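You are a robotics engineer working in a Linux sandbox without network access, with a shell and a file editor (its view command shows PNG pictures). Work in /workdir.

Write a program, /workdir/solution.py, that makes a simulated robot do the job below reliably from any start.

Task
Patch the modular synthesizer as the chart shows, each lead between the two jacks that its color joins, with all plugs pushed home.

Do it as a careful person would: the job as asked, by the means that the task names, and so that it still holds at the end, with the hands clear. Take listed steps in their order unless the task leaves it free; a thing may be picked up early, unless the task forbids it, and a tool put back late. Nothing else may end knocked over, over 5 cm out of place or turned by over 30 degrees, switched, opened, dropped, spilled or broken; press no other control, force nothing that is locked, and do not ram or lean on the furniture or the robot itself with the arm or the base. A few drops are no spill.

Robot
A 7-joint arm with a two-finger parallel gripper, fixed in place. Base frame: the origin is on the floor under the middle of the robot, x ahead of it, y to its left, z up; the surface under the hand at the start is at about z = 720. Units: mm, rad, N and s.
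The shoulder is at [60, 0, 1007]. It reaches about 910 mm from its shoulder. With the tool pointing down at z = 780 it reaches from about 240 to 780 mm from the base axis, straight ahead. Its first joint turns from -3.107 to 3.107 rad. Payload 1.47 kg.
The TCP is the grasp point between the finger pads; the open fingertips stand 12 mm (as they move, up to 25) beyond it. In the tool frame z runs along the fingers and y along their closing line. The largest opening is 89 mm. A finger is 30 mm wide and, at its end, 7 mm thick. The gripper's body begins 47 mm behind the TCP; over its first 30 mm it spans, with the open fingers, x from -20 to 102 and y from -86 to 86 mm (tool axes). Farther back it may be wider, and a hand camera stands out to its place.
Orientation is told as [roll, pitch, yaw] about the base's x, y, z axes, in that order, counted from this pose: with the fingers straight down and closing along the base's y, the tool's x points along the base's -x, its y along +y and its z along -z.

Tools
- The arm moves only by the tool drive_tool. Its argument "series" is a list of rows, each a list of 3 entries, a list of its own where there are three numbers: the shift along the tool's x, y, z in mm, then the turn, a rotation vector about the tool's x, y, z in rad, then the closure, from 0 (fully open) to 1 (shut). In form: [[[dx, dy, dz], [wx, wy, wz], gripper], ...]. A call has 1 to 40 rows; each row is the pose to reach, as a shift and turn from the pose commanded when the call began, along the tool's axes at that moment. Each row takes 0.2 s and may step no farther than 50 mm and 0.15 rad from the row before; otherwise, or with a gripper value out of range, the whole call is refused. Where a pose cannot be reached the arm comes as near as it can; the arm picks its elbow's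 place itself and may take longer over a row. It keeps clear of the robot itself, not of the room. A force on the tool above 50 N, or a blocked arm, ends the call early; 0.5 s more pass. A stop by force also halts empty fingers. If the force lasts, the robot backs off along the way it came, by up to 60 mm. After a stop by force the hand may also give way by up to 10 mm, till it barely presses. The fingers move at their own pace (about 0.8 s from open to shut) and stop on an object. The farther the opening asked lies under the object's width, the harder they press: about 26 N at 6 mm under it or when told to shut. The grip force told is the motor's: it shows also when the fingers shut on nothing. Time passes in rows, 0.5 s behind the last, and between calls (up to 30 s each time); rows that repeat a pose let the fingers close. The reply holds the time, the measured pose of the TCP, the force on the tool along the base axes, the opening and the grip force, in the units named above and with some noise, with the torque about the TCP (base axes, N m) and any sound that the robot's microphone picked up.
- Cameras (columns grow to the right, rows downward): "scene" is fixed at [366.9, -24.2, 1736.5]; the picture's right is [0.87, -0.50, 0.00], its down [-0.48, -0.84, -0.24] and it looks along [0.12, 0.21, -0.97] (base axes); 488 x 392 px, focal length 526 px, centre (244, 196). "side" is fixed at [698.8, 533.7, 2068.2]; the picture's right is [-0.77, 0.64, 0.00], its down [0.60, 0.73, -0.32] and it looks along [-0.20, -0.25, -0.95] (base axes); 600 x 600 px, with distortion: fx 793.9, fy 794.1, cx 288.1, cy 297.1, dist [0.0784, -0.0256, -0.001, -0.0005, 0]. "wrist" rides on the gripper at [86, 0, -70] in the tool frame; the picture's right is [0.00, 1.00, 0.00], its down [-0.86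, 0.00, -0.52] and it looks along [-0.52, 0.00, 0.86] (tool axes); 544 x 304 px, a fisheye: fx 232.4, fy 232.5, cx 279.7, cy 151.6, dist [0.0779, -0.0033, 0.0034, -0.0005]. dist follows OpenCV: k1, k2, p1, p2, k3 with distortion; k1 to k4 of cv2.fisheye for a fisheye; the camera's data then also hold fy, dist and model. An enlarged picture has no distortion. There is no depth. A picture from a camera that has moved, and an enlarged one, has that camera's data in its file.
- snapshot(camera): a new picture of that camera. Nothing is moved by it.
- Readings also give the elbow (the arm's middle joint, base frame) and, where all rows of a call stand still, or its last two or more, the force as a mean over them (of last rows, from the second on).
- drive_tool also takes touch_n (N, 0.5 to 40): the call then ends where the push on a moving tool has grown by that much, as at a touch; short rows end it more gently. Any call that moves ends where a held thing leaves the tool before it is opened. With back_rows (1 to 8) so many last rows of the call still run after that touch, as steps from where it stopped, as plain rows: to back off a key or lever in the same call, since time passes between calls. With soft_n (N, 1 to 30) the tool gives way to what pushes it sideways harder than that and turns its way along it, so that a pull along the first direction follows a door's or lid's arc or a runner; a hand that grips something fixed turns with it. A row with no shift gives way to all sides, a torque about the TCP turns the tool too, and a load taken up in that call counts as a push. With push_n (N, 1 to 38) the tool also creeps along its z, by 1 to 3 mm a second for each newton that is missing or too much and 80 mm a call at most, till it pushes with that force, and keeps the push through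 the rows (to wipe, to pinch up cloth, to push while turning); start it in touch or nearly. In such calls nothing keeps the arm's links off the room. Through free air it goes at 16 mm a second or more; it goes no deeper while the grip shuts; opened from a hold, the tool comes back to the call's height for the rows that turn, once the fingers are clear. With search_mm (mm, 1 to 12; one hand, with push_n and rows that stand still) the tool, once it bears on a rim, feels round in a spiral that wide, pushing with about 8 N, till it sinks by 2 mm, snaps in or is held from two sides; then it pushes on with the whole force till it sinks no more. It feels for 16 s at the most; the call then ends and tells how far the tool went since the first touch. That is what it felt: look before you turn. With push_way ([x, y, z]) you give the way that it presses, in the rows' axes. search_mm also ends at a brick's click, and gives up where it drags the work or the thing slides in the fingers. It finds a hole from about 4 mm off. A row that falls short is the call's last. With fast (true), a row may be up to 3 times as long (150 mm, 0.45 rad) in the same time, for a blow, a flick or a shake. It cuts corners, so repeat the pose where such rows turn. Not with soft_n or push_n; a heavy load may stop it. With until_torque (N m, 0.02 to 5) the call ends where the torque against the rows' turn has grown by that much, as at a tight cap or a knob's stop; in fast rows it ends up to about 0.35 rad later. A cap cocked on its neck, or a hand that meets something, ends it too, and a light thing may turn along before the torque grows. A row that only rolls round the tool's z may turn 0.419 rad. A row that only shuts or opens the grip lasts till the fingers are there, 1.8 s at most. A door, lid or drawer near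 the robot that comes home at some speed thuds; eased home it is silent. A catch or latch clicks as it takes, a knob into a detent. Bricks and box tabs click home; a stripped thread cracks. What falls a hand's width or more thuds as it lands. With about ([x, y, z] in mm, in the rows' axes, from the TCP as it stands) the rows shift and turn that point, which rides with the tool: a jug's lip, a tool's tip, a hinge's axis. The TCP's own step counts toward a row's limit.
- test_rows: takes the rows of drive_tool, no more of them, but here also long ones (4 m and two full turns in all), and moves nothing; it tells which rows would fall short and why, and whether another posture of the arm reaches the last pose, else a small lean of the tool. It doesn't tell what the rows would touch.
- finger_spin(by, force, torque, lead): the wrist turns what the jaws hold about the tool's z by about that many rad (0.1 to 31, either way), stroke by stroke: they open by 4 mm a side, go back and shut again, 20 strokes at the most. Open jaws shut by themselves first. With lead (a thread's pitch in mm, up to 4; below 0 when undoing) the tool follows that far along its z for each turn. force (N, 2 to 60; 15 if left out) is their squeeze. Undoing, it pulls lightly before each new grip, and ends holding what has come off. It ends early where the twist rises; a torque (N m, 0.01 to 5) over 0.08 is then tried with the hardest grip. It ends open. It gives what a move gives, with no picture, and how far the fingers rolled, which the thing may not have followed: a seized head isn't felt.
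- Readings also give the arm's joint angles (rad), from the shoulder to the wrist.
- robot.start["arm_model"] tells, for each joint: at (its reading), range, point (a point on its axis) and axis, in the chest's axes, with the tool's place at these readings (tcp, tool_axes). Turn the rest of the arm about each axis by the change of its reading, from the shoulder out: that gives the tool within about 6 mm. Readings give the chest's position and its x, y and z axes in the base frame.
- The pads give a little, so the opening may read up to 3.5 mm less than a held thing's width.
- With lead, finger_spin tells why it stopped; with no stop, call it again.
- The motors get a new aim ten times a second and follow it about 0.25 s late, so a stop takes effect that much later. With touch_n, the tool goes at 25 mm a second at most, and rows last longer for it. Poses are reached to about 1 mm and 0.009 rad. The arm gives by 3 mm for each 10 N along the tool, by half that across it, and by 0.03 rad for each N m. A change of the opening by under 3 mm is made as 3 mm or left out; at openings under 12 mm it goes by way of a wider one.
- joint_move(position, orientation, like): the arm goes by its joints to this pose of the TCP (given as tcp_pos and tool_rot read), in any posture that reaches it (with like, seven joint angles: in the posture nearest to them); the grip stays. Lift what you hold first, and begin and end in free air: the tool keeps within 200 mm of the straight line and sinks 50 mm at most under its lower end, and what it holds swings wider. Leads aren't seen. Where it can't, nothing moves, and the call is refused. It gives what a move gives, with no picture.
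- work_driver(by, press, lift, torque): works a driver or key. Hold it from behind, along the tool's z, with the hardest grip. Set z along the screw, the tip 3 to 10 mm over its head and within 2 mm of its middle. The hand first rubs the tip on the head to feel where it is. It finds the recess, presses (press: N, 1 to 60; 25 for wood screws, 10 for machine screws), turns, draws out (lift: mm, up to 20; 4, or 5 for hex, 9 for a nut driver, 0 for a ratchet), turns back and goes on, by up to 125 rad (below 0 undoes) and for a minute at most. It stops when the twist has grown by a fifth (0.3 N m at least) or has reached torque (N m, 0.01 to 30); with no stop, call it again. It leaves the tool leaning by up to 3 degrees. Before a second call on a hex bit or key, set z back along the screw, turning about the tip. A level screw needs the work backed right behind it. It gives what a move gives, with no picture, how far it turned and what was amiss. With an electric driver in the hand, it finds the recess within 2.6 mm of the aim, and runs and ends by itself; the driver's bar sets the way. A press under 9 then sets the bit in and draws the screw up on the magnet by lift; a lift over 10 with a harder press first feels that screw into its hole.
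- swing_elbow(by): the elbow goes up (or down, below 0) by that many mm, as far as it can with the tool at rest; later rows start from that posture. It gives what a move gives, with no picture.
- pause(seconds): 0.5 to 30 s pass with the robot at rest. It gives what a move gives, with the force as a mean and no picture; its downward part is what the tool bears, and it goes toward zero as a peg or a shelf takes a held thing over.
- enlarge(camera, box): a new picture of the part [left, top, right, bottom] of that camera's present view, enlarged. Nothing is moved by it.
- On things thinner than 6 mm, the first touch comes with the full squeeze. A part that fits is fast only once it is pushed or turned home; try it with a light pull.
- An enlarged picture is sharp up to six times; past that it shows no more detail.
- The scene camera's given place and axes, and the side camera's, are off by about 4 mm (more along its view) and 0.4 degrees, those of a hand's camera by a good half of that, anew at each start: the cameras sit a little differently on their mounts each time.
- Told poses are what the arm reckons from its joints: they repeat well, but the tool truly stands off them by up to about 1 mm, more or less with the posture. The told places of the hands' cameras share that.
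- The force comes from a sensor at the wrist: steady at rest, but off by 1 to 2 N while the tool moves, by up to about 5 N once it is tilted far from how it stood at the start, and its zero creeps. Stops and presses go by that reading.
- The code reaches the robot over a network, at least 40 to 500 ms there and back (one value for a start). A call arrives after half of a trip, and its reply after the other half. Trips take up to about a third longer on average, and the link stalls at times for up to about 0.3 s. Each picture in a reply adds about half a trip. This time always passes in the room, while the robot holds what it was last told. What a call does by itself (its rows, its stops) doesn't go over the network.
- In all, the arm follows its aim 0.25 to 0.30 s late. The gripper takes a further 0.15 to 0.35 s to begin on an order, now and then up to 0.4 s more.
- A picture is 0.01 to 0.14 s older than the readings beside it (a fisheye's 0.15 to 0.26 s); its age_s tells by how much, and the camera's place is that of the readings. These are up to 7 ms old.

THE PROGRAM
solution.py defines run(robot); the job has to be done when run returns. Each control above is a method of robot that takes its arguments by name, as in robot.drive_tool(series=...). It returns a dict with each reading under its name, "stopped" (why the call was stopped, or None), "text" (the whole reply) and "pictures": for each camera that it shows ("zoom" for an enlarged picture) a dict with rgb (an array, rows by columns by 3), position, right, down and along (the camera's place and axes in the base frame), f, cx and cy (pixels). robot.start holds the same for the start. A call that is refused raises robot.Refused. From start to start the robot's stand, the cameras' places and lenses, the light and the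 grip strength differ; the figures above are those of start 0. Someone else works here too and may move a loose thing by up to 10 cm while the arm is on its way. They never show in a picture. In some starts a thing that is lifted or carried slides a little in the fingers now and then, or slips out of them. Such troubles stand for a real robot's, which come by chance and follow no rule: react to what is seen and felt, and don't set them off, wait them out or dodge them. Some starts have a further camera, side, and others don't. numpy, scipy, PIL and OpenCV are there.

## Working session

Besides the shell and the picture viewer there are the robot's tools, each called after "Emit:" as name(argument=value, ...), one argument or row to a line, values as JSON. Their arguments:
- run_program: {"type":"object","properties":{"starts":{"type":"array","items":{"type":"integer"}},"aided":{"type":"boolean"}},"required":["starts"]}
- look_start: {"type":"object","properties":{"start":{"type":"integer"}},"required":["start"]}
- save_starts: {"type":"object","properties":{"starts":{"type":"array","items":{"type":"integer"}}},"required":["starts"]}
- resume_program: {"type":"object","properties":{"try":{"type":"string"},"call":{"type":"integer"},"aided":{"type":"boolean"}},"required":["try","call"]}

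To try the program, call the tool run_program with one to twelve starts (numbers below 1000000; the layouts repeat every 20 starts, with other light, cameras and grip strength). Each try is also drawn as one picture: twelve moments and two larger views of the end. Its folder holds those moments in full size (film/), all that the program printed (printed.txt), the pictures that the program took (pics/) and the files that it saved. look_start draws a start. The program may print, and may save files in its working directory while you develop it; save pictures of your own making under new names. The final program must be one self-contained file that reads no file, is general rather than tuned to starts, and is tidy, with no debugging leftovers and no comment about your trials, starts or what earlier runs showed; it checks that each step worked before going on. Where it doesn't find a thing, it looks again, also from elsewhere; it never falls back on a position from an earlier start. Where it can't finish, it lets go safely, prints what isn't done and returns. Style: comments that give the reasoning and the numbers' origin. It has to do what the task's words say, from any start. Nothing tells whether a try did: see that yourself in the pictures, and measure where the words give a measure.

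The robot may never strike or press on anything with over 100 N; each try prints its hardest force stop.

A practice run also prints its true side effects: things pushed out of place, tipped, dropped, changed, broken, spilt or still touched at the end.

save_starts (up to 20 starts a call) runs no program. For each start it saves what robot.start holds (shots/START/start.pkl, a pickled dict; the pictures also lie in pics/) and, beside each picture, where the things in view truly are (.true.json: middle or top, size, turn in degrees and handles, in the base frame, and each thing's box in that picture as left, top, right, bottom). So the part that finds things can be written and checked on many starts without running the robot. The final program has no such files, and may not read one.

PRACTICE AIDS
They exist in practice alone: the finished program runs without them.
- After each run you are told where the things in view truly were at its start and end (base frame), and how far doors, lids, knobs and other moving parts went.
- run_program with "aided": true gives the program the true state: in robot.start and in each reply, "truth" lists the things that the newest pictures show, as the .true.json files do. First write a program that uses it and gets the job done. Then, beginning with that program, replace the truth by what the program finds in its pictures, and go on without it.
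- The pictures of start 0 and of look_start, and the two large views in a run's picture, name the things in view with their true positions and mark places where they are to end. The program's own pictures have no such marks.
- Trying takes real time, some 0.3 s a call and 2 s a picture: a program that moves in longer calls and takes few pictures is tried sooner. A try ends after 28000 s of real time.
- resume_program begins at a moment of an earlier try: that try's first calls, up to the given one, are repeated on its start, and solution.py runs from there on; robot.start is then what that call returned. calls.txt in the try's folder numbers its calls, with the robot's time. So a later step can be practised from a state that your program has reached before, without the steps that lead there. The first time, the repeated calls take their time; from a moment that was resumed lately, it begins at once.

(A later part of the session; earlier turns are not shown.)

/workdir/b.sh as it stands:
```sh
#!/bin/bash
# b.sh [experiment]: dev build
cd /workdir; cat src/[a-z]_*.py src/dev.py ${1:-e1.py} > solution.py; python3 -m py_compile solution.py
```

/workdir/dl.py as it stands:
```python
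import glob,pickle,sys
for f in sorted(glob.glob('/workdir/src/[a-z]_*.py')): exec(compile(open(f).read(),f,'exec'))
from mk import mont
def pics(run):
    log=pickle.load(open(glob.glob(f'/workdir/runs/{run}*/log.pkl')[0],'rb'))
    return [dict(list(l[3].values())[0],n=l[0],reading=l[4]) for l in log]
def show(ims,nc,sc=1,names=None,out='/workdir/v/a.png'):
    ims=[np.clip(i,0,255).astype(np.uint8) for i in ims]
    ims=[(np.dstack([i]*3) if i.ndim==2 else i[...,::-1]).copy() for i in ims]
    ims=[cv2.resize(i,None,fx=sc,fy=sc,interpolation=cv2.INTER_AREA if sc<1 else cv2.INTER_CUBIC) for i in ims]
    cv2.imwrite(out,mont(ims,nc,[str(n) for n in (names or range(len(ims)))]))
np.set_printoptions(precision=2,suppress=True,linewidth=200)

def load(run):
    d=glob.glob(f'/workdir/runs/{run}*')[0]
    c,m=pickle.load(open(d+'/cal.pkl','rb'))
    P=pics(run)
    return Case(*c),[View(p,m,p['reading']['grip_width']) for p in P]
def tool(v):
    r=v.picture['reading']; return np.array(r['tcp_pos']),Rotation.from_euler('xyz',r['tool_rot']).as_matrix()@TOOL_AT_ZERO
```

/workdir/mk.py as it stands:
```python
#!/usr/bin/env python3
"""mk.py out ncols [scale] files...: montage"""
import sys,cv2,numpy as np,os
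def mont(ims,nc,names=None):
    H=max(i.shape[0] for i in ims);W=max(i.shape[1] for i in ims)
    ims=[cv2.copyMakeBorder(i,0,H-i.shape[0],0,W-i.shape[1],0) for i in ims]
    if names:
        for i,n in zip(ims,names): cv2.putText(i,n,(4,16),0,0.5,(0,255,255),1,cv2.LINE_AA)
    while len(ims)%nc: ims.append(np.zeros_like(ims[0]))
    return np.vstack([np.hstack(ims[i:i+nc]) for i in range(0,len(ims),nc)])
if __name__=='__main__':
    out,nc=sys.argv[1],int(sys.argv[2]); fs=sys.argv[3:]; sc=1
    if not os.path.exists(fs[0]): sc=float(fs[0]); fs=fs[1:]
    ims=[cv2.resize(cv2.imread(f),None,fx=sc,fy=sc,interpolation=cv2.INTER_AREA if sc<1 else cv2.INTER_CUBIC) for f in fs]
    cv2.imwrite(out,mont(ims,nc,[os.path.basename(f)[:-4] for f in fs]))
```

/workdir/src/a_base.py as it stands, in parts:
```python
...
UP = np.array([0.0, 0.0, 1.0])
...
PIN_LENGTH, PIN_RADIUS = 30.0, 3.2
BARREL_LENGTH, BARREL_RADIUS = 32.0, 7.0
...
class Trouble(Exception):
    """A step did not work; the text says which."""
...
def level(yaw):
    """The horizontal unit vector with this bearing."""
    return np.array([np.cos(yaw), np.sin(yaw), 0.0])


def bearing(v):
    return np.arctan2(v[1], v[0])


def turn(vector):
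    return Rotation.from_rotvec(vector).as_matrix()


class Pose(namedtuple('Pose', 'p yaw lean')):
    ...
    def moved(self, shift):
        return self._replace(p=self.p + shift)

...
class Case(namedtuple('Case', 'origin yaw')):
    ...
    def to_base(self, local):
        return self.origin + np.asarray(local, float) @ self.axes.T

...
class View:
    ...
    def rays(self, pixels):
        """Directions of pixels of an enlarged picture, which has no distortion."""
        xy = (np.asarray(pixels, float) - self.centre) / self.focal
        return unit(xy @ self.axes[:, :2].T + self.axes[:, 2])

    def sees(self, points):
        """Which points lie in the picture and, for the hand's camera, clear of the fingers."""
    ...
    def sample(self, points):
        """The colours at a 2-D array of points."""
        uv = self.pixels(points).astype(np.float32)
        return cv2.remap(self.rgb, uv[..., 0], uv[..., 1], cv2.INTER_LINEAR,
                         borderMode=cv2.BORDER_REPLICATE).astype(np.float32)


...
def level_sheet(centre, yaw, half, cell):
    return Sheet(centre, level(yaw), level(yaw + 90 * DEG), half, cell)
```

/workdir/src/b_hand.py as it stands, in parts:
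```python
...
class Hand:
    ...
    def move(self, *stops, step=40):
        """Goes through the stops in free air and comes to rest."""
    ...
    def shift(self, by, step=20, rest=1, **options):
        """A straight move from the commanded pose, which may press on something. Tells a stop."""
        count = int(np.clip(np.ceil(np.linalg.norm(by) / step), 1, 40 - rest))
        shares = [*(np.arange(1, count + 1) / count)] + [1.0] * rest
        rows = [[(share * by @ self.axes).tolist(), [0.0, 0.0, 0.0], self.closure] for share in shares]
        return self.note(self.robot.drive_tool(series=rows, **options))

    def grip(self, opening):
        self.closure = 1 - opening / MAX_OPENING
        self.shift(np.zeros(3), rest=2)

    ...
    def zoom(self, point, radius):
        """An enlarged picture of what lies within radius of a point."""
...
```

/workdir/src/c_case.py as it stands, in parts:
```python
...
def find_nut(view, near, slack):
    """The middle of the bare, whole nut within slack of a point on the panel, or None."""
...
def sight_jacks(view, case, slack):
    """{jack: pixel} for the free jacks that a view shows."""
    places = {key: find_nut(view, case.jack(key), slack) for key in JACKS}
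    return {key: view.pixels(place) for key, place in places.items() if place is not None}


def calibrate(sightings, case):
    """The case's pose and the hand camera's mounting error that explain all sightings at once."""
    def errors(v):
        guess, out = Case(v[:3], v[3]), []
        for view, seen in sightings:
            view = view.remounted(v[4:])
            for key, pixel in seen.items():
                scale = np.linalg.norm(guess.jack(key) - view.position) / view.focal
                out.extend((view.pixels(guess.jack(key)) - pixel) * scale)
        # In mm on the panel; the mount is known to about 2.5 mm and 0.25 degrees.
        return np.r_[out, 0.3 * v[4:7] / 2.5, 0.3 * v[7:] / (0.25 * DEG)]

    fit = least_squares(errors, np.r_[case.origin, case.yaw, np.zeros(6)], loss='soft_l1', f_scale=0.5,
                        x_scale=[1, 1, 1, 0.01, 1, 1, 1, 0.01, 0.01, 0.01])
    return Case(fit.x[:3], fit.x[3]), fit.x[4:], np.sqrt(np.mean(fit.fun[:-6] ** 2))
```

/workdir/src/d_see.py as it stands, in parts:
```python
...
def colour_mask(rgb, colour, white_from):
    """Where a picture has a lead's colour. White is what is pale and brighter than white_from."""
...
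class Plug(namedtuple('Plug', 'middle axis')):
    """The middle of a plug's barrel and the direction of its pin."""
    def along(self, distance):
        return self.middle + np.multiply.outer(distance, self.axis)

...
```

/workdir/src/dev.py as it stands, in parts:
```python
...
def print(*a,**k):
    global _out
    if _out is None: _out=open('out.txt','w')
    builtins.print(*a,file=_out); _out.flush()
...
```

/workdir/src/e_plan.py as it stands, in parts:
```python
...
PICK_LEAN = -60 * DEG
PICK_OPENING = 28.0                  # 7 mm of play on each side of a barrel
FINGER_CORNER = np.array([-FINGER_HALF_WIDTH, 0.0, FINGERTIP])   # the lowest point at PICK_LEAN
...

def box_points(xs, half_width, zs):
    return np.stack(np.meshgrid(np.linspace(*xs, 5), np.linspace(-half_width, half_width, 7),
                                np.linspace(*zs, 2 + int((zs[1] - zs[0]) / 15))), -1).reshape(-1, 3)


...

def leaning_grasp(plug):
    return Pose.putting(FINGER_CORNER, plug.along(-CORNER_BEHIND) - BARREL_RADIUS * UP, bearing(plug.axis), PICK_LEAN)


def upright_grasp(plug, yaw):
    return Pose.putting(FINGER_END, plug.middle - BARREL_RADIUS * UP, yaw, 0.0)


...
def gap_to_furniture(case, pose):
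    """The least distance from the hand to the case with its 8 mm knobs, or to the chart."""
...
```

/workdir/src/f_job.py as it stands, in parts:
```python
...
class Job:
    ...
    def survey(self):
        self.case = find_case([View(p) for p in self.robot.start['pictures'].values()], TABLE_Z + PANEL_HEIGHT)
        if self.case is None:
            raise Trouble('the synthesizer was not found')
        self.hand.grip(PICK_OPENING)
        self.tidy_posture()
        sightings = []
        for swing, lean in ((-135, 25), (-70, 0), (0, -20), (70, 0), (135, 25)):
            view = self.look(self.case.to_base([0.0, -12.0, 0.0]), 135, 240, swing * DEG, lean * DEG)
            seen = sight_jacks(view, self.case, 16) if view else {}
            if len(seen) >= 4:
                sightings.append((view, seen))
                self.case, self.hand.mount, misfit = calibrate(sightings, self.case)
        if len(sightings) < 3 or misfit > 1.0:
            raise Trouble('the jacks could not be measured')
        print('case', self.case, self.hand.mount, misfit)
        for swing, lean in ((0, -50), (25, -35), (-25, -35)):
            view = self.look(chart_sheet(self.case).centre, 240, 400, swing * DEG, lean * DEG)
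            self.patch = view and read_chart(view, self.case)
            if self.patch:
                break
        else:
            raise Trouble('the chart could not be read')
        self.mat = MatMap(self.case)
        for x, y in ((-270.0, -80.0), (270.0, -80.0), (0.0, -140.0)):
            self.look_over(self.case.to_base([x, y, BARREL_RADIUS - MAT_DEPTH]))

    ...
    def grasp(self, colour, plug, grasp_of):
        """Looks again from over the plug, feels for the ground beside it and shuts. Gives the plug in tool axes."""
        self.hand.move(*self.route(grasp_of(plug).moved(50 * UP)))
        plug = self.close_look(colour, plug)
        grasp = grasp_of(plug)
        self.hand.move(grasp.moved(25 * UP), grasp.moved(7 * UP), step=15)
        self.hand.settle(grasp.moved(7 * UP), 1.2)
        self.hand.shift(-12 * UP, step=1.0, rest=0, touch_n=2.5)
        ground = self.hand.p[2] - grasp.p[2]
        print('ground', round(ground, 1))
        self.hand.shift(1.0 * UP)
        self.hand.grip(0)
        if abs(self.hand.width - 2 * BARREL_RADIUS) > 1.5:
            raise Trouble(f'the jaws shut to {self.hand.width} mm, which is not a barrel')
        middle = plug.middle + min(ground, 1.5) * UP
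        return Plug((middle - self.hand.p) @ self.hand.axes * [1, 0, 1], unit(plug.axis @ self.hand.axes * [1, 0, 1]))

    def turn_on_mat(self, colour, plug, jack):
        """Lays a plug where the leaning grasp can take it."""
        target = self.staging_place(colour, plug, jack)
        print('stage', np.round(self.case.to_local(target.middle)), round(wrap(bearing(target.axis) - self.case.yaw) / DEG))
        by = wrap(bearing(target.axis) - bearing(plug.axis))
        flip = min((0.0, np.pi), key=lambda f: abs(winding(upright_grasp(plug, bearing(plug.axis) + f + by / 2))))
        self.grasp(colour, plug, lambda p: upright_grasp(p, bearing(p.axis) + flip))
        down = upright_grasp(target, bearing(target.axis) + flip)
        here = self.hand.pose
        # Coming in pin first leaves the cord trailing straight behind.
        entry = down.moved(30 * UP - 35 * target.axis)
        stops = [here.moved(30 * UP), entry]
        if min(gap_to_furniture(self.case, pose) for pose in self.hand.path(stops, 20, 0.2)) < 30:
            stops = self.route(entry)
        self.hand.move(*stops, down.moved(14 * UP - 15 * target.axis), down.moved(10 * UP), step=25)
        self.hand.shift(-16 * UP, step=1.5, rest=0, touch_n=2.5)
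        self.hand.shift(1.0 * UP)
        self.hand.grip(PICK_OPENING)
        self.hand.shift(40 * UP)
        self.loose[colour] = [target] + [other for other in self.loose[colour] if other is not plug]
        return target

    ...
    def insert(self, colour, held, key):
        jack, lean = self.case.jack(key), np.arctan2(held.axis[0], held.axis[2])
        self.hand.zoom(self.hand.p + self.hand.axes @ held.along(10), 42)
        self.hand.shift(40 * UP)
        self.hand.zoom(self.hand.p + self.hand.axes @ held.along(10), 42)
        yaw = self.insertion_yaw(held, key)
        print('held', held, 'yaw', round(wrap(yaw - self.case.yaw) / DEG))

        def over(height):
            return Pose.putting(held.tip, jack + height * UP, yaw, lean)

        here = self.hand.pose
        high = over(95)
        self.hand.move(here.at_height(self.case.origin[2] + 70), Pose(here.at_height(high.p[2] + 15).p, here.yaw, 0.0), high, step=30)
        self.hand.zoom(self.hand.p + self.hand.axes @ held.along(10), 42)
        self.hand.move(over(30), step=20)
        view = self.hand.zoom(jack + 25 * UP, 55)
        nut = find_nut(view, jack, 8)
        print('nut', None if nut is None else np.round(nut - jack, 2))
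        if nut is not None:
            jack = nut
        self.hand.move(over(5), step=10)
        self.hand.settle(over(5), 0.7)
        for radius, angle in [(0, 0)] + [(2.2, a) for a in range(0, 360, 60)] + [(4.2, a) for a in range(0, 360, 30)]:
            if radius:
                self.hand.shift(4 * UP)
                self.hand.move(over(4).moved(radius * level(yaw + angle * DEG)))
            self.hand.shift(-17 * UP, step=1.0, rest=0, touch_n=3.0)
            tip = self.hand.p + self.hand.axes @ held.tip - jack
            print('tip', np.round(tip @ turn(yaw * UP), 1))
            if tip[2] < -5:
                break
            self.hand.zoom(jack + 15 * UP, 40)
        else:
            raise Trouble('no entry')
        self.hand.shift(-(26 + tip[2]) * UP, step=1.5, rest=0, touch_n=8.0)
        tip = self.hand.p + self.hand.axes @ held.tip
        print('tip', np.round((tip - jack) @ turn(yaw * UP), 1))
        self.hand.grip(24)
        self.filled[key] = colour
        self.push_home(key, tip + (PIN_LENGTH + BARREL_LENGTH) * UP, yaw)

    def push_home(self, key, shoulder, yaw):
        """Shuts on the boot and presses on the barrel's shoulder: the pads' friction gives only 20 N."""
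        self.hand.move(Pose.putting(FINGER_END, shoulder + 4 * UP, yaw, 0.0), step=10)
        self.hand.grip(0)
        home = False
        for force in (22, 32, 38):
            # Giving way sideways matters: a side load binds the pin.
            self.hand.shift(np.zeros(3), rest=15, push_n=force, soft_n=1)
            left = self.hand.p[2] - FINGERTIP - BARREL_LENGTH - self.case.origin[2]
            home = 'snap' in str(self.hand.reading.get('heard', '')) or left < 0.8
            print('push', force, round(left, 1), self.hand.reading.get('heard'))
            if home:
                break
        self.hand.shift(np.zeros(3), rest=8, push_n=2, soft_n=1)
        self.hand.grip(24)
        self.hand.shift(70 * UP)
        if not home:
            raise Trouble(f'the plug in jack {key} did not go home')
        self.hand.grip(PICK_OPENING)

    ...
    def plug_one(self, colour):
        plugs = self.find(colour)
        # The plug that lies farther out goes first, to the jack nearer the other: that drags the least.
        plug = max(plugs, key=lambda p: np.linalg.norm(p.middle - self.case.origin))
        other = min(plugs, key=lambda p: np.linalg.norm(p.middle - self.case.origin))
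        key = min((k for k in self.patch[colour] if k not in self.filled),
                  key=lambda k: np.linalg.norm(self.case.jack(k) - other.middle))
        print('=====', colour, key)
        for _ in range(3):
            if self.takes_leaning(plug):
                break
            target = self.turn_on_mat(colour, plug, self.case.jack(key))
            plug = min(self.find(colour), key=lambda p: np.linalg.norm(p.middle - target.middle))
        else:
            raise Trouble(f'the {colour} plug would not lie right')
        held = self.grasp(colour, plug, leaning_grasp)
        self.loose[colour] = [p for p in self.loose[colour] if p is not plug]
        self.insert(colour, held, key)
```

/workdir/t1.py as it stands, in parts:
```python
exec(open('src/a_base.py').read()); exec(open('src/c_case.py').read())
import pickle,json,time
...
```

View /workdir/v/a.png

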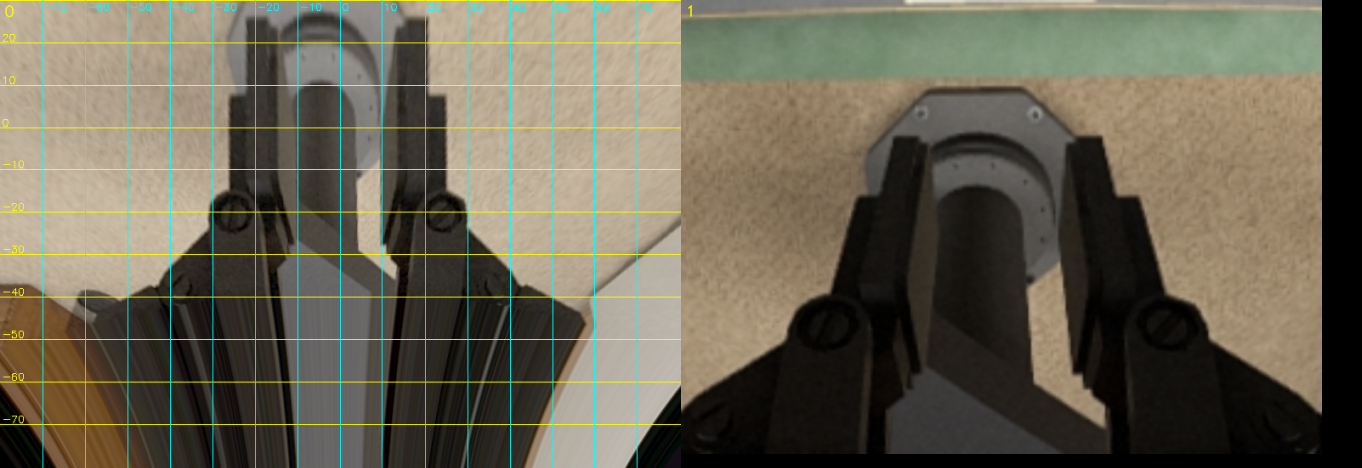

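```bash
cd /workdir; python3 - <<'EOF'
s=open('src/e_plan.py').read()
i=s.index("def box_points"); j=s.index("def leaning_grasp")
s=s[:i]+'''def slab(xs, half_width, z):
    """Points across the hand at one place along the tool's z."""
    return [(x, y, z) for x in np.linspace(*xs, 4) for y in np.linspace(-half_width, half_width, 2 + int(half_width / 9))]


def finger_outline(z):
    """How far a finger or its link stands outside the pad's face, as the hand's camera shows it."""
    return np.interp(z, [-45, -37, -25, -15, 7, 10], [44, 29, 17, 17, 12, 7])


# Fingers and links, the camera and the wrist, in tool axes, with the jaws at PICK_OPENING.
HAND_POINTS = np.vstack(
    [slab((-15, 15) if z > -15 else (-20, 20), PICK_OPENING / 2 + finger_outline(z), z) for z in np.arange(25, -80, -6)]
    + [slab((20, 102), 30, z) for z in (-58, -80, -100)]
    + [slab((-46, 46), 46, z) for z in np.arange(-80, -261, -20)])


'''+s[j:]
s=s.replace("PICK_OPENING = 28.0                  # 7 mm of play on each side of a barrel","PICK_OPENING = 25.0                  # over 5 mm of play on each side of a barrel")
open('src/e_plan.py','w').write(s)

s=open('src/c_case.py').read()
s=s.replace('''def calibrate(''','''def case_in_view(view, case, slack):
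    """The case shifted to fit the nuts in one view, and those nuts.

    The arm is off by up to a millimetre, differently in each posture; this takes that out.
    """
    seen = sight_jacks(view, case, slack)

    def errors(shift):
        return np.r_[np.ravel([np.cross(view.rays(pixel), case.jack(key) + shift - view.position)
                               for key, pixel in seen.items()]), shift * [0.02, 0.02, 0.1]]

    return case._replace(origin=case.origin + least_squares(errors, np.zeros(3), loss='soft_l1', f_scale=0.2).x), seen


def calibrate(''')
open('src/c_case.py','w').write(s)

s=open('src/f_job.py').read()
s=s.replace('''        nut = find_nut(view, jack, 8)
        print('nut', None if nut is None else np.round(nut - jack, 2))
        if nut is not None:
            jack = nut
''','''        near, seen = case_in_view(view, self.case, 8)
        print('nut', key in seen, len(seen), np.round(near.origin - self.case.origin, 2))
        jack = near.jack(key)
''')
s=s.replace("view = self.hand.zoom(jack + 25 * UP, 55)","view = self.hand.zoom(jack + 35 * UP, 75)")
s=s.replace('''        self.hand.zoom(self.hand.p + self.hand.axes @ held.along(10), 42)
        self.hand.shift(40 * UP)''','''        self.hand.shift(40 * UP)''')
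s=s.replace('''            self.hand.shift(-17 * UP, step=1.0, rest=0, touch_n=3.0)
''','''            self.hand.shift(-30 * UP, step=1.0, rest=0, touch_n=3.5)
''')
s=s.replace('''        self.hand.shift(-(26 + tip[2]) * UP, step=1.5, rest=0, touch_n=8.0)
        tip = self.hand.p + self.hand.axes @ held.tip
        print('tip', np.round((tip - jack) @ turn(yaw * UP), 1))
        self.hand.grip(24)
        self.filled[key] = colour
        self.push_home(key, tip + (PIN_LENGTH + BARREL_LENGTH) * UP, yaw)''','''        self.hand.grip(PICK_OPENING)
        self.filled[key] = colour
        self.push_home(key, jack + (tip[2] + PIN_LENGTH + BARREL_LENGTH) * UP, yaw)''')
s=s.replace("shoulder + 4 * UP","shoulder + 3 * UP")
s=s.replace('''        self.hand.grip(24)
        self.hand.shift(70 * UP)
        if not home:
            raise Trouble(f'the plug in jack {key} did not go home')
        self.hand.grip(PICK_OPENING)
''','''        self.hand.grip(PICK_OPENING)
        self.hand.shift(70 * UP)
        if not home:
            raise Trouble(f'the plug in jack {key} did not go home')
''')
s=s.replace('''        plug = max(plugs, key=lambda p: np.linalg.norm(p.middle - self.case.origin))
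        other = min(plugs, key=lambda p: np.linalg.norm(p.middle - self.case.origin))
''','''        plugs = sorted(plugs, key=lambda p: (gap_to_furniture(self.case, upright_grasp(p, bearing(p.axis))) < 15,
                                             np.linalg.norm(p.middle - self.case.origin)))
        other, plug = plugs[0], plugs[-1]
''')
s=s.replace('''        grasp = grasp_of(plug)
        self.hand.move(grasp.moved(25''','''        grasp = grasp_of(plug)
        if gap_to_furniture(self.case, grasp) < 2.5:
            raise Trouble(f'the {colour} plug lies too near the case')
        self.hand.move(grasp.moved(25''')
open('src/f_job.py','w').write(s)
EOF
cat > o.sh <<'EOF'
#!/bin/bash
# o.sh run: the digest of a run (no call lines, except stops by force)
d=$(ls -d /workdir/runs/$1* | head -1)
grep -v -e '^   #' -e '^  File' -e '^    ' $d/out.txt | cut -c1-${2:-200}
grep -e 'limit' -e 'left the' -e REFUSED -e blocked $d/out.txt | grep '^   #' | cut -c1-220
EOF
chmod +x o.sh; ./b.sh
```

```text
(no output)
```

Emit:
run_program(
  starts=[0],
)

```text
start 0: the program ran to its end; ended at 52 s after 39 calls; force stops 0; side effects: none; picture: runs/018_start0/film.png
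truly, at the start (base frame, mm): red patch lead middle [268.0, 522.0, 732.0]; red patch plug middle [154.0, 441.0, 737.0], turned -45.0 degrees; red patch plug middle [186.0, 409.0, 737.0], turned -45.0 degrees; yellow patch lead middle [734.0, 56.0, 732.0]; yellow patch plug middle [621.0, -26.0, 737.0], turned -45.0 degrees; yellow patch plug middle [653.0, -58.0, 737.0], turned -45.0 degrees; green patch lead middle [335.0, 455.0, 732.0]; green patch plug middle [222.0, 374.0, 737.0], turned -45.0 degrees; green patch plug middle [254.0, 342.0, 737.0], turned -45.0 degrees; blue patch lead middle [667.0, 123.0, 732.0]; blue patch plug middle [554.0, 41.0, 737.0], turned -45.0 degrees; blue patch plug middle [586.0, 10.0, 737.0], turned -45.0 degrees; white patch lead middle [415.0, 156.0, 732.0]; white patch plug middle [302.0, 237.0, 737.0], turned -145.0 degrees; white patch plug middle [334.0, 269.0, 737.0], turned 62.0 degrees; modular synthesizer case middle [488.0, 276.0, 759.0], turned -45.0 degrees
truly, at the end (base frame, mm): red patch lead middle [268.0, 522.0, 732.0]; red patch plug middle [154.0, 441.0, 737.0], turned -45.0 degrees; red patch plug middle [186.0, 409.0, 737.0], turned -45.0 degrees; yellow patch lead middle [734.0, 56.0, 732.0]; yellow patch plug middle [621.0, -26.0, 737.0], turned -45.0 degrees; yellow patch plug middle [653.0, -58.0, 737.0], turned -45.0 degrees; green patch lead middle [335.0, 455.0, 732.0]; green patch plug middle [222.0, 374.0, 737.0], turned -45.0 degrees; green patch plug middle [254.0, 342.0, 737.0], turned -45.0 degrees; blue patch lead middle [667.0, 123.0, 732.0]; blue patch plug middle [554.0, 41.0, 737.0], turned -45.0 degrees; blue patch plug middle [586.0, 10.0, 737.0], turned -45.0 degrees; white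 patch lead middle [415.0, 156.0, 732.0]; white patch plug middle [302.0, 237.0, 737.0], turned -145.0 degrees; white patch plug middle [334.0, 269.0, 737.0], turned 62.0 degrees; modular job board middle [467.0, 255.0, 725.0], turned -45.0 degrees
^^^^^^^^^^^^^^^^^^^^^^^^^^^^^^^^^^^^^^^^^^^^
  File "solution.py", line 868, in grasp
    plug = self.close_look(colour, plug)
  File "solution.py", line 857, in close_look
    raise Trouble(f'the {colour} plug is no longer where it lay')
<run_path>.Trouble: the white plug is no longer where it lay
```

```bash
cd /workdir; ./o.sh 018 | tail -5; python3 - <<'EOF'
from dl import *
case,V=load('018'); v=V[-1]
p=Plug(case.to_base([-94,-114,-43]),level(case.yaw+np.pi))
sh=level_sheet(p.middle,bearing(p.axis),(60,45),.5); rgb=v.sample(sh.points); seen=v.sees(sh.points)
g=np.median(rgb.max(2)[seen]); print(g)
show([v.rgb,cv2.resize(rgb*(0.3+.7*seen[...,None]),None,fx=2,fy=2),cv2.resize(255*colour_mask(rgb,'white',1.35*g),None,fx=2,fy=2)],3,.8)
EOF
```

```text
===== white (3, 0)
stage [  -3. -130.  -43.] 150
Traceback (most recent call last):
<run_path>.Trouble: the white plug is no longer where it lay

115.0
```

View /workdir/v/a.png

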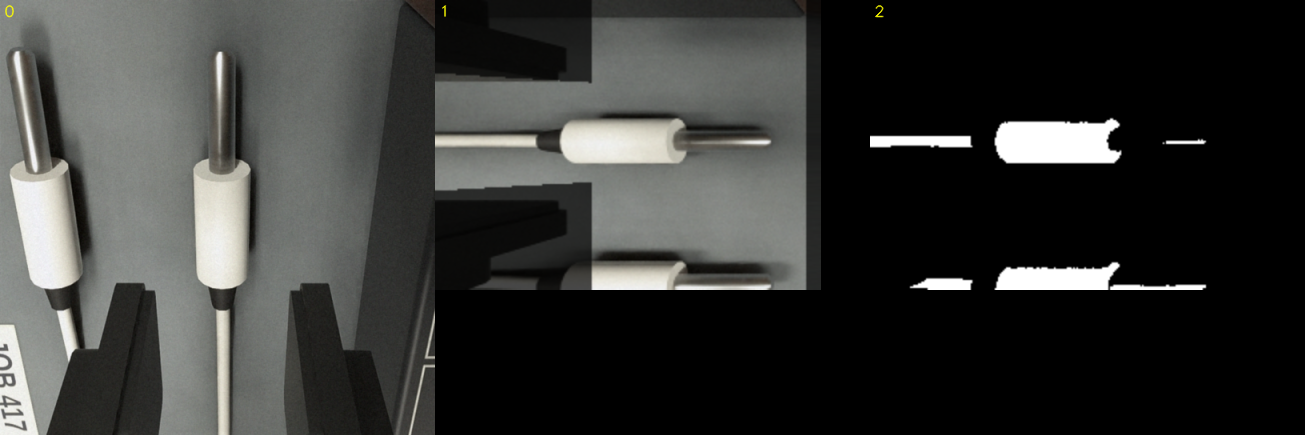

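```bash
cd /workdir && ls && wc -l src/*.py && cat src/a_base.py src/b_hand.py
```

```text
__pycache__
b.sh
dl.py
e1.py
kin.py
last.sh
lib0.py
m1.py
m2.py
m3.py
mk.py
mont.py
o.sh
pics
pr.sh
reach.py
runs
shots
solution.py
src
start0
t1.py
t2.py
t3.py
tr.py
v
  195 src/a_base.py
  127 src/b_hand.py
  101 src/c_case.py
  188 src/d_see.py
   38 src/dev.py
  103 src/e_plan.py
  303 src/f_job.py
 1055 total
"""Patch a modular synthesizer as its chart shows."""
import itertools
from collections import namedtuple

import cv2
import numpy as np
from scipy.ndimage import gaussian_filter1d
from scipy.optimize import least_squares
from scipy.spatial.transform import Rotation

# Lengths are in mm, angles in rad, forces in N.
DEG = np.pi / 180
UP = np.array([0.0, 0.0, 1.0])

# The robot, from its description.
TABLE_Z = 720.0
SHOULDER = np.array([60.0, 0.0, 1007.0])
TOOL_AT_ZERO = np.diag([-1.0, 1.0, -1.0])
MAX_OPENING = 89.0
FINGERTIP = 25.0                     # beyond the TCP when the jaws are nearly shut
FINGER_HALF_WIDTH = 15.0
CAMERA_IN_TOOL = np.array([86.0, 0.0, -70.0])

# The synthesizer and its board, as measured. Case axes: x along the rows, y to the back.
PANEL_HEIGHT = 60.0                  # over the table
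MAT_DEPTH = 50.0                     # the mat lies this far under the panel
CASE_HALF = np.array([158.0, 75.0])
JACKS = {(col, row): np.array([58.0 * (col - 2), (-36.0, 12.0)[row], 0.0])
         for col in range(5) for row in range(2)}
NUT_RADIUS = 7.0                     # mean radius of the white hexagon round a jack
HOLE_RADIUS = 3.6

# A plug: steel pin, coloured barrel, black boot, then the cord.
PIN_LENGTH, PIN_RADIUS = 30.0, 3.2
BARREL_LENGTH, BARREL_RADIUS = 32.0, 7.0
BOOT_LENGTH, BOOT_RADIUS = 10.0, 4.5
CORD_LENGTH = 395.0


class Trouble(Exception):
    """A step did not work; the text says which."""


# ---------------------------------------------------------------- geometry

def unit(v):
    v = np.asarray(v, float)
    return v / np.linalg.norm(v, axis=-1, keepdims=True)


def wrap(angle):
    return (angle + np.pi) % (2 * np.pi) - np.pi


def level(yaw):
    """The horizontal unit vector with this bearing."""
    return np.array([np.cos(yaw), np.sin(yaw), 0.0])


def bearing(v):
    return np.arctan2(v[1], v[0])


def turn(vector):
    return Rotation.from_rotvec(vector).as_matrix()


class Pose(namedtuple('Pose', 'p yaw lean')):
    """A tool pose whose jaws close along a horizontal line, as all of this job's do.

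    yaw is the bearing of the camera's side of the hand; lean tips the wrist to that side.
    """

    @property
    def axes(self):
        side = level(self.yaw)
        x = np.cos(self.lean) * side - np.sin(self.lean) * UP
        z = -np.sin(self.lean) * side - np.cos(self.lean) * UP
        return np.column_stack([x, np.cross(z, x), z])

    @classmethod
    def putting(cls, tool_point, place, yaw, lean):
        """The pose that puts a point of the tool at a place."""
        return cls(place - cls(None, yaw, lean).axes @ tool_point, yaw, lean)

    def moved(self, shift):
        return self._replace(p=self.p + shift)

    def at_height(self, z):
        return self._replace(p=np.array([self.p[0], self.p[1], z]))


class Case(namedtuple('Case', 'origin yaw')):
    """The middle of the panel and the bearing of its rows."""

    @property
    def axes(self):
        return turn(self.yaw * UP)

    def to_base(self, local):
        return self.origin + np.asarray(local, float) @ self.axes.T

    def to_local(self, points):
        return (points - self.origin) @ self.axes

    def jack(self, key):
        return self.to_base(JACKS[key])


# ---------------------------------------------------------------- cameras

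class View:
    """A picture with its camera.

    For the hand's camera, mount corrects the told pose (shift, then turn, in the camera's
    axes) and opening is that of the jaws, which stand in its picture.
    """

    def __init__(self, picture, mount=np.zeros(6), opening=None):
        self.picture, self.opening = picture, opening
        self.rgb = np.asarray(picture['rgb'])
        told = np.column_stack([picture['right'], picture['down'], picture['along']])
        told = Rotation.from_matrix(told).as_matrix()
        self.position = np.asarray(picture['position'], float) + told @ mount[:3]
        self.axes = told @ turn(mount[3:])
        self.focal = np.array([picture['f'], picture.get('fy', picture['f'])])
        self.centre = np.array([picture['cx'], picture['cy']])

    def remounted(self, mount):
        return View(self.picture, mount, self.opening)

    def pixels(self, points):
        q = (points - self.position) @ self.axes
        xy = q[..., :2] / np.maximum(q[..., 2:], 1e-3)
        r2 = np.sum(xy ** 2, axis=-1, keepdims=True) + 1e-12
        k = self.picture.get('dist')
        if self.picture.get('model') == 'fisheye':
            angle = np.arctan(np.sqrt(r2))
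            xy = xy * angle * np.polyval([*k[3::-1], 1.0], angle ** 2) / np.sqrt(r2)
        elif k is not None:          # the tangential terms stay under a pixel
            xy = xy * np.polyval([k[1], k[0], 1.0], np.minimum(r2, 1.0))
        return xy * self.focal + self.centre

    def rays(self, pixels):
        """Directions of pixels of an enlarged picture, which has no distortion."""
        xy = (np.asarray(pixels, float) - self.centre) / self.focal
        return unit(xy @ self.axes[:, :2].T + self.axes[:, 2])

    def sees(self, points):
        """Which points lie in the picture and, for the hand's camera, clear of the fingers."""
        q = (points - self.position) @ self.axes
        uv = self.pixels(points)
        seen = (q[..., 2] > 1) & np.all((uv >= 0) & (uv <= np.array(self.rgb.shape[1::-1]) - 1), -1)
        if self.opening is not None:
            # The fingers begin 5 degrees under the camera's axis and reach to 140 mm from it.
            across, down = q[..., 0] / np.linalg.norm(q, axis=-1), np.arctan2(q[..., 1], q[..., 2])
            seen &= (down < 3 * DEG) | ((np.abs(across) < self.opening / 2 / 140) & (down < 30 * DEG))
        return seen

    def sees_round(self, point, radius):
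        return self.sees(point + radius * np.array([level(a) for a in np.arange(8) * 45 * DEG])).all()

    def sample(self, points):
        """The colours at a 2-D array of points."""
        uv = self.pixels(points).astype(np.float32)
        return cv2.remap(self.rgb, uv[..., 0], uv[..., 1], cv2.INTER_LINEAR,
                         borderMode=cv2.BORDER_REPLICATE).astype(np.float32)


class Sheet:
    """A grid of points on a plane, for looking at that plane to scale. Rows run along ey."""

    def __init__(self, centre, ex, ey, half, cell):
        self.centre, self.ex, self.ey, self.cell = centre, ex, ey, cell
        self.middle = np.round(np.asarray(half) / cell).astype(int)
        rows, cols = np.mgrid[:2 * self.middle[1] + 1, :2 * self.middle[0] + 1]
        self.points = self.place(np.dstack([cols, rows]))

    def place(self, cells):
        offset = (np.asarray(cells, float) - self.middle) * self.cell
        return self.centre + offset[..., :1] * self.ex + offset[..., 1:] * self.ey

    def cells(self, points):
        offset = points - self.centre
        return np.stack([offset @ self.ex, offset @ self.ey], -1) / self.cell + self.middle

    def disc(self, diameter):
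        size = 2 * int(diameter / self.cell / 2) + 1
        return cv2.getStructuringElement(cv2.MORPH_ELLIPSE, (size, size))


def level_sheet(centre, yaw, half, cell):
    return Sheet(centre, level(yaw), level(yaw + 90 * DEG), half, cell)


# ---------------------------------------------------------------- the hand

def viewing_pose(point, distance, yaw, lean):
    """The pose that has a point in the middle of the picture's half that the fingers leave free."""
    aim = np.array([-np.sin(15 * DEG), 0.0, np.cos(15 * DEG)])
    return Pose.putting(CAMERA_IN_TOOL + distance * aim, point, yaw, lean)


def wrist_bearing(pose):
    """The bearing of the arm's plane; the wrist joints lie about 250 mm behind the TCP."""
    return bearing(pose.p - 250 * pose.axes[:, 2] - SHOULDER)


class Hand:
    """Moves the tool and takes pictures with its camera."""

    def __init__(self, robot):
        self.robot = robot
        self.note(robot.start)
        self.closure = float(np.clip(1 - self.width / MAX_OPENING, 0, 1))
        self.mount = np.zeros(6)
        self.lens = robot.start['pictures']['wrist']
        told = View(self.lens)
        self.camera_place = (told.position - self.p) @ self.axes
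        self.camera_axes = self.axes.T @ told.axes

    def note(self, reading):
        self.reading = reading
        self.p = np.array(reading['tcp_pos'], float)
        self.axes = Rotation.from_euler('xyz', reading['tool_rot']).as_matrix() @ TOOL_AT_ZERO
        self.force = np.array(reading.get('mean force', reading['wrist_force']), float)
        self.width = reading['grip_width']
        return reading.get('stopped')

    @property
    def pose(self):
        yaw = bearing(self.axes[:, 1]) + 90 * DEG
        return Pose(self.p, yaw, np.arctan2(-self.axes[:, 2] @ level(yaw), -self.axes[2, 2]))

    def path(self, stops, step, swing):
        """Poses from here through the stops, at most step and swing apart.

        The last joint cannot turn the camera across the side that faces the robot, so
        large turns go round the far side.
        """
        last = self.pose
        wound = -self.reading['joint angles'][6]
        wound += wrap(last.yaw - wrist_bearing(last) - wound)
        poses = []
        for stop in stops:
            by = wrap(stop.yaw - last.yaw)
            plane_by = wrap(wrist_bearing(stop) - wrist_bearing(last))
            if abs(by) > 25 * DEG:
                by = wrap(stop.yaw - wrist_bearing(stop)) - wound + plane_by
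            wound += by - plane_by
            count = max(np.linalg.norm(stop.p - last.p) / step, np.hypot(by, stop.lean - last.lean) / swing, 1)
            count = int(np.ceil(count))
            poses += [Pose(last.p + (stop.p - last.p) * f, last.yaw + by * f, last.lean + (stop.lean - last.lean) * f)
                      for f in np.arange(1, count + 1) / count]
            last = poses[-1]
        return poses

    def rows(self, poses):
        rows, before = [], np.zeros(3)
        for pose in poses:
            vector = Rotation.from_matrix(self.axes.T @ pose.axes).as_rotvec()
            if np.linalg.norm(vector - before) > np.pi:      # carry on past half a turn
                vector -= 2 * np.pi * unit(vector)
            rows.append([((pose.p - self.p) @ self.axes).tolist(), vector.tolist(), self.closure])
            before = vector
        return rows

    def can_reach(self, *stops):
        try:
            reply = self.robot.test_rows(series=self.rows(self.path(stops, 200, 0.6)))
        except self.robot.Refused:
            return False
        return not reply.get('would fall short')

    def move(self, *stops, step=40):
        """Goes through the stops in free air and comes to rest."""
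        poses = self.path(stops, step, 0.125)
        while poses:
            # Under half a turn a call, so that the rows' rotation vectors step evenly.
            count = min(len(poses), 38)
            while abs(poses[count - 1].yaw - poses[0].yaw) > 2.2:
                count -= 1
            rows, poses = self.rows(poses[:count]), poses[count:]
            stopped = self.note(self.robot.drive_tool(series=rows + rows[-1:]))
            if stopped:
                raise Trouble(f'a move was stopped ({stopped})')
        if np.linalg.norm(self.p - stops[-1].p) > 12:
            raise Trouble('the arm fell short of its aim')

    def settle(self, pose, within):
        """Repeats a short move until it is there: the joints stick by up to a millimetre."""
        for _ in range(3):
            if np.linalg.norm(self.p - pose.p) < within:
                return
            self.move(pose)

    def shift(self, by, step=20, rest=1, **options):
        """A straight move from the commanded pose, which may press on something. Tells a stop."""
        count = int(np.clip(np.ceil(np.linalg.norm(by) / step), 1, 40 - rest))
        shares = [*(np.arange(1, count + 1) / count)] + [1.0] * rest
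        rows = [[(share * by @ self.axes).tolist(), [0.0, 0.0, 0.0], self.closure] for share in shares]
        return self.note(self.robot.drive_tool(series=rows, **options))

    def grip(self, opening):
        self.closure = 1 - opening / MAX_OPENING
        self.shift(np.zeros(3), rest=2)

    def snapshot(self):
        return View(self.robot.snapshot(camera='wrist')['pictures']['wrist'], self.mount, self.width)

    def zoom(self, point, radius):
        """An enlarged picture of what lies within radius of a point."""
        right, down, along = (self.axes @ self.camera_axes).T
        now = View({**self.lens, 'position': self.p + self.axes @ self.camera_place,
                    'right': right, 'down': down, 'along': along}, self.mount)
        size = np.array(now.rgb.shape[1::-1])
        half = np.clip(now.focal[0] * np.arctan2(radius, np.linalg.norm(point - now.position)), 30, size[1] / 2)
        middle = np.clip(now.pixels(point), half, size - half)
        box = [int(v) for v in np.r_[middle - half, middle + half]]
        return View(self.robot.enlarge(camera='wrist', box=box)['pictures']['zoom'], self.mount, self.width)
```

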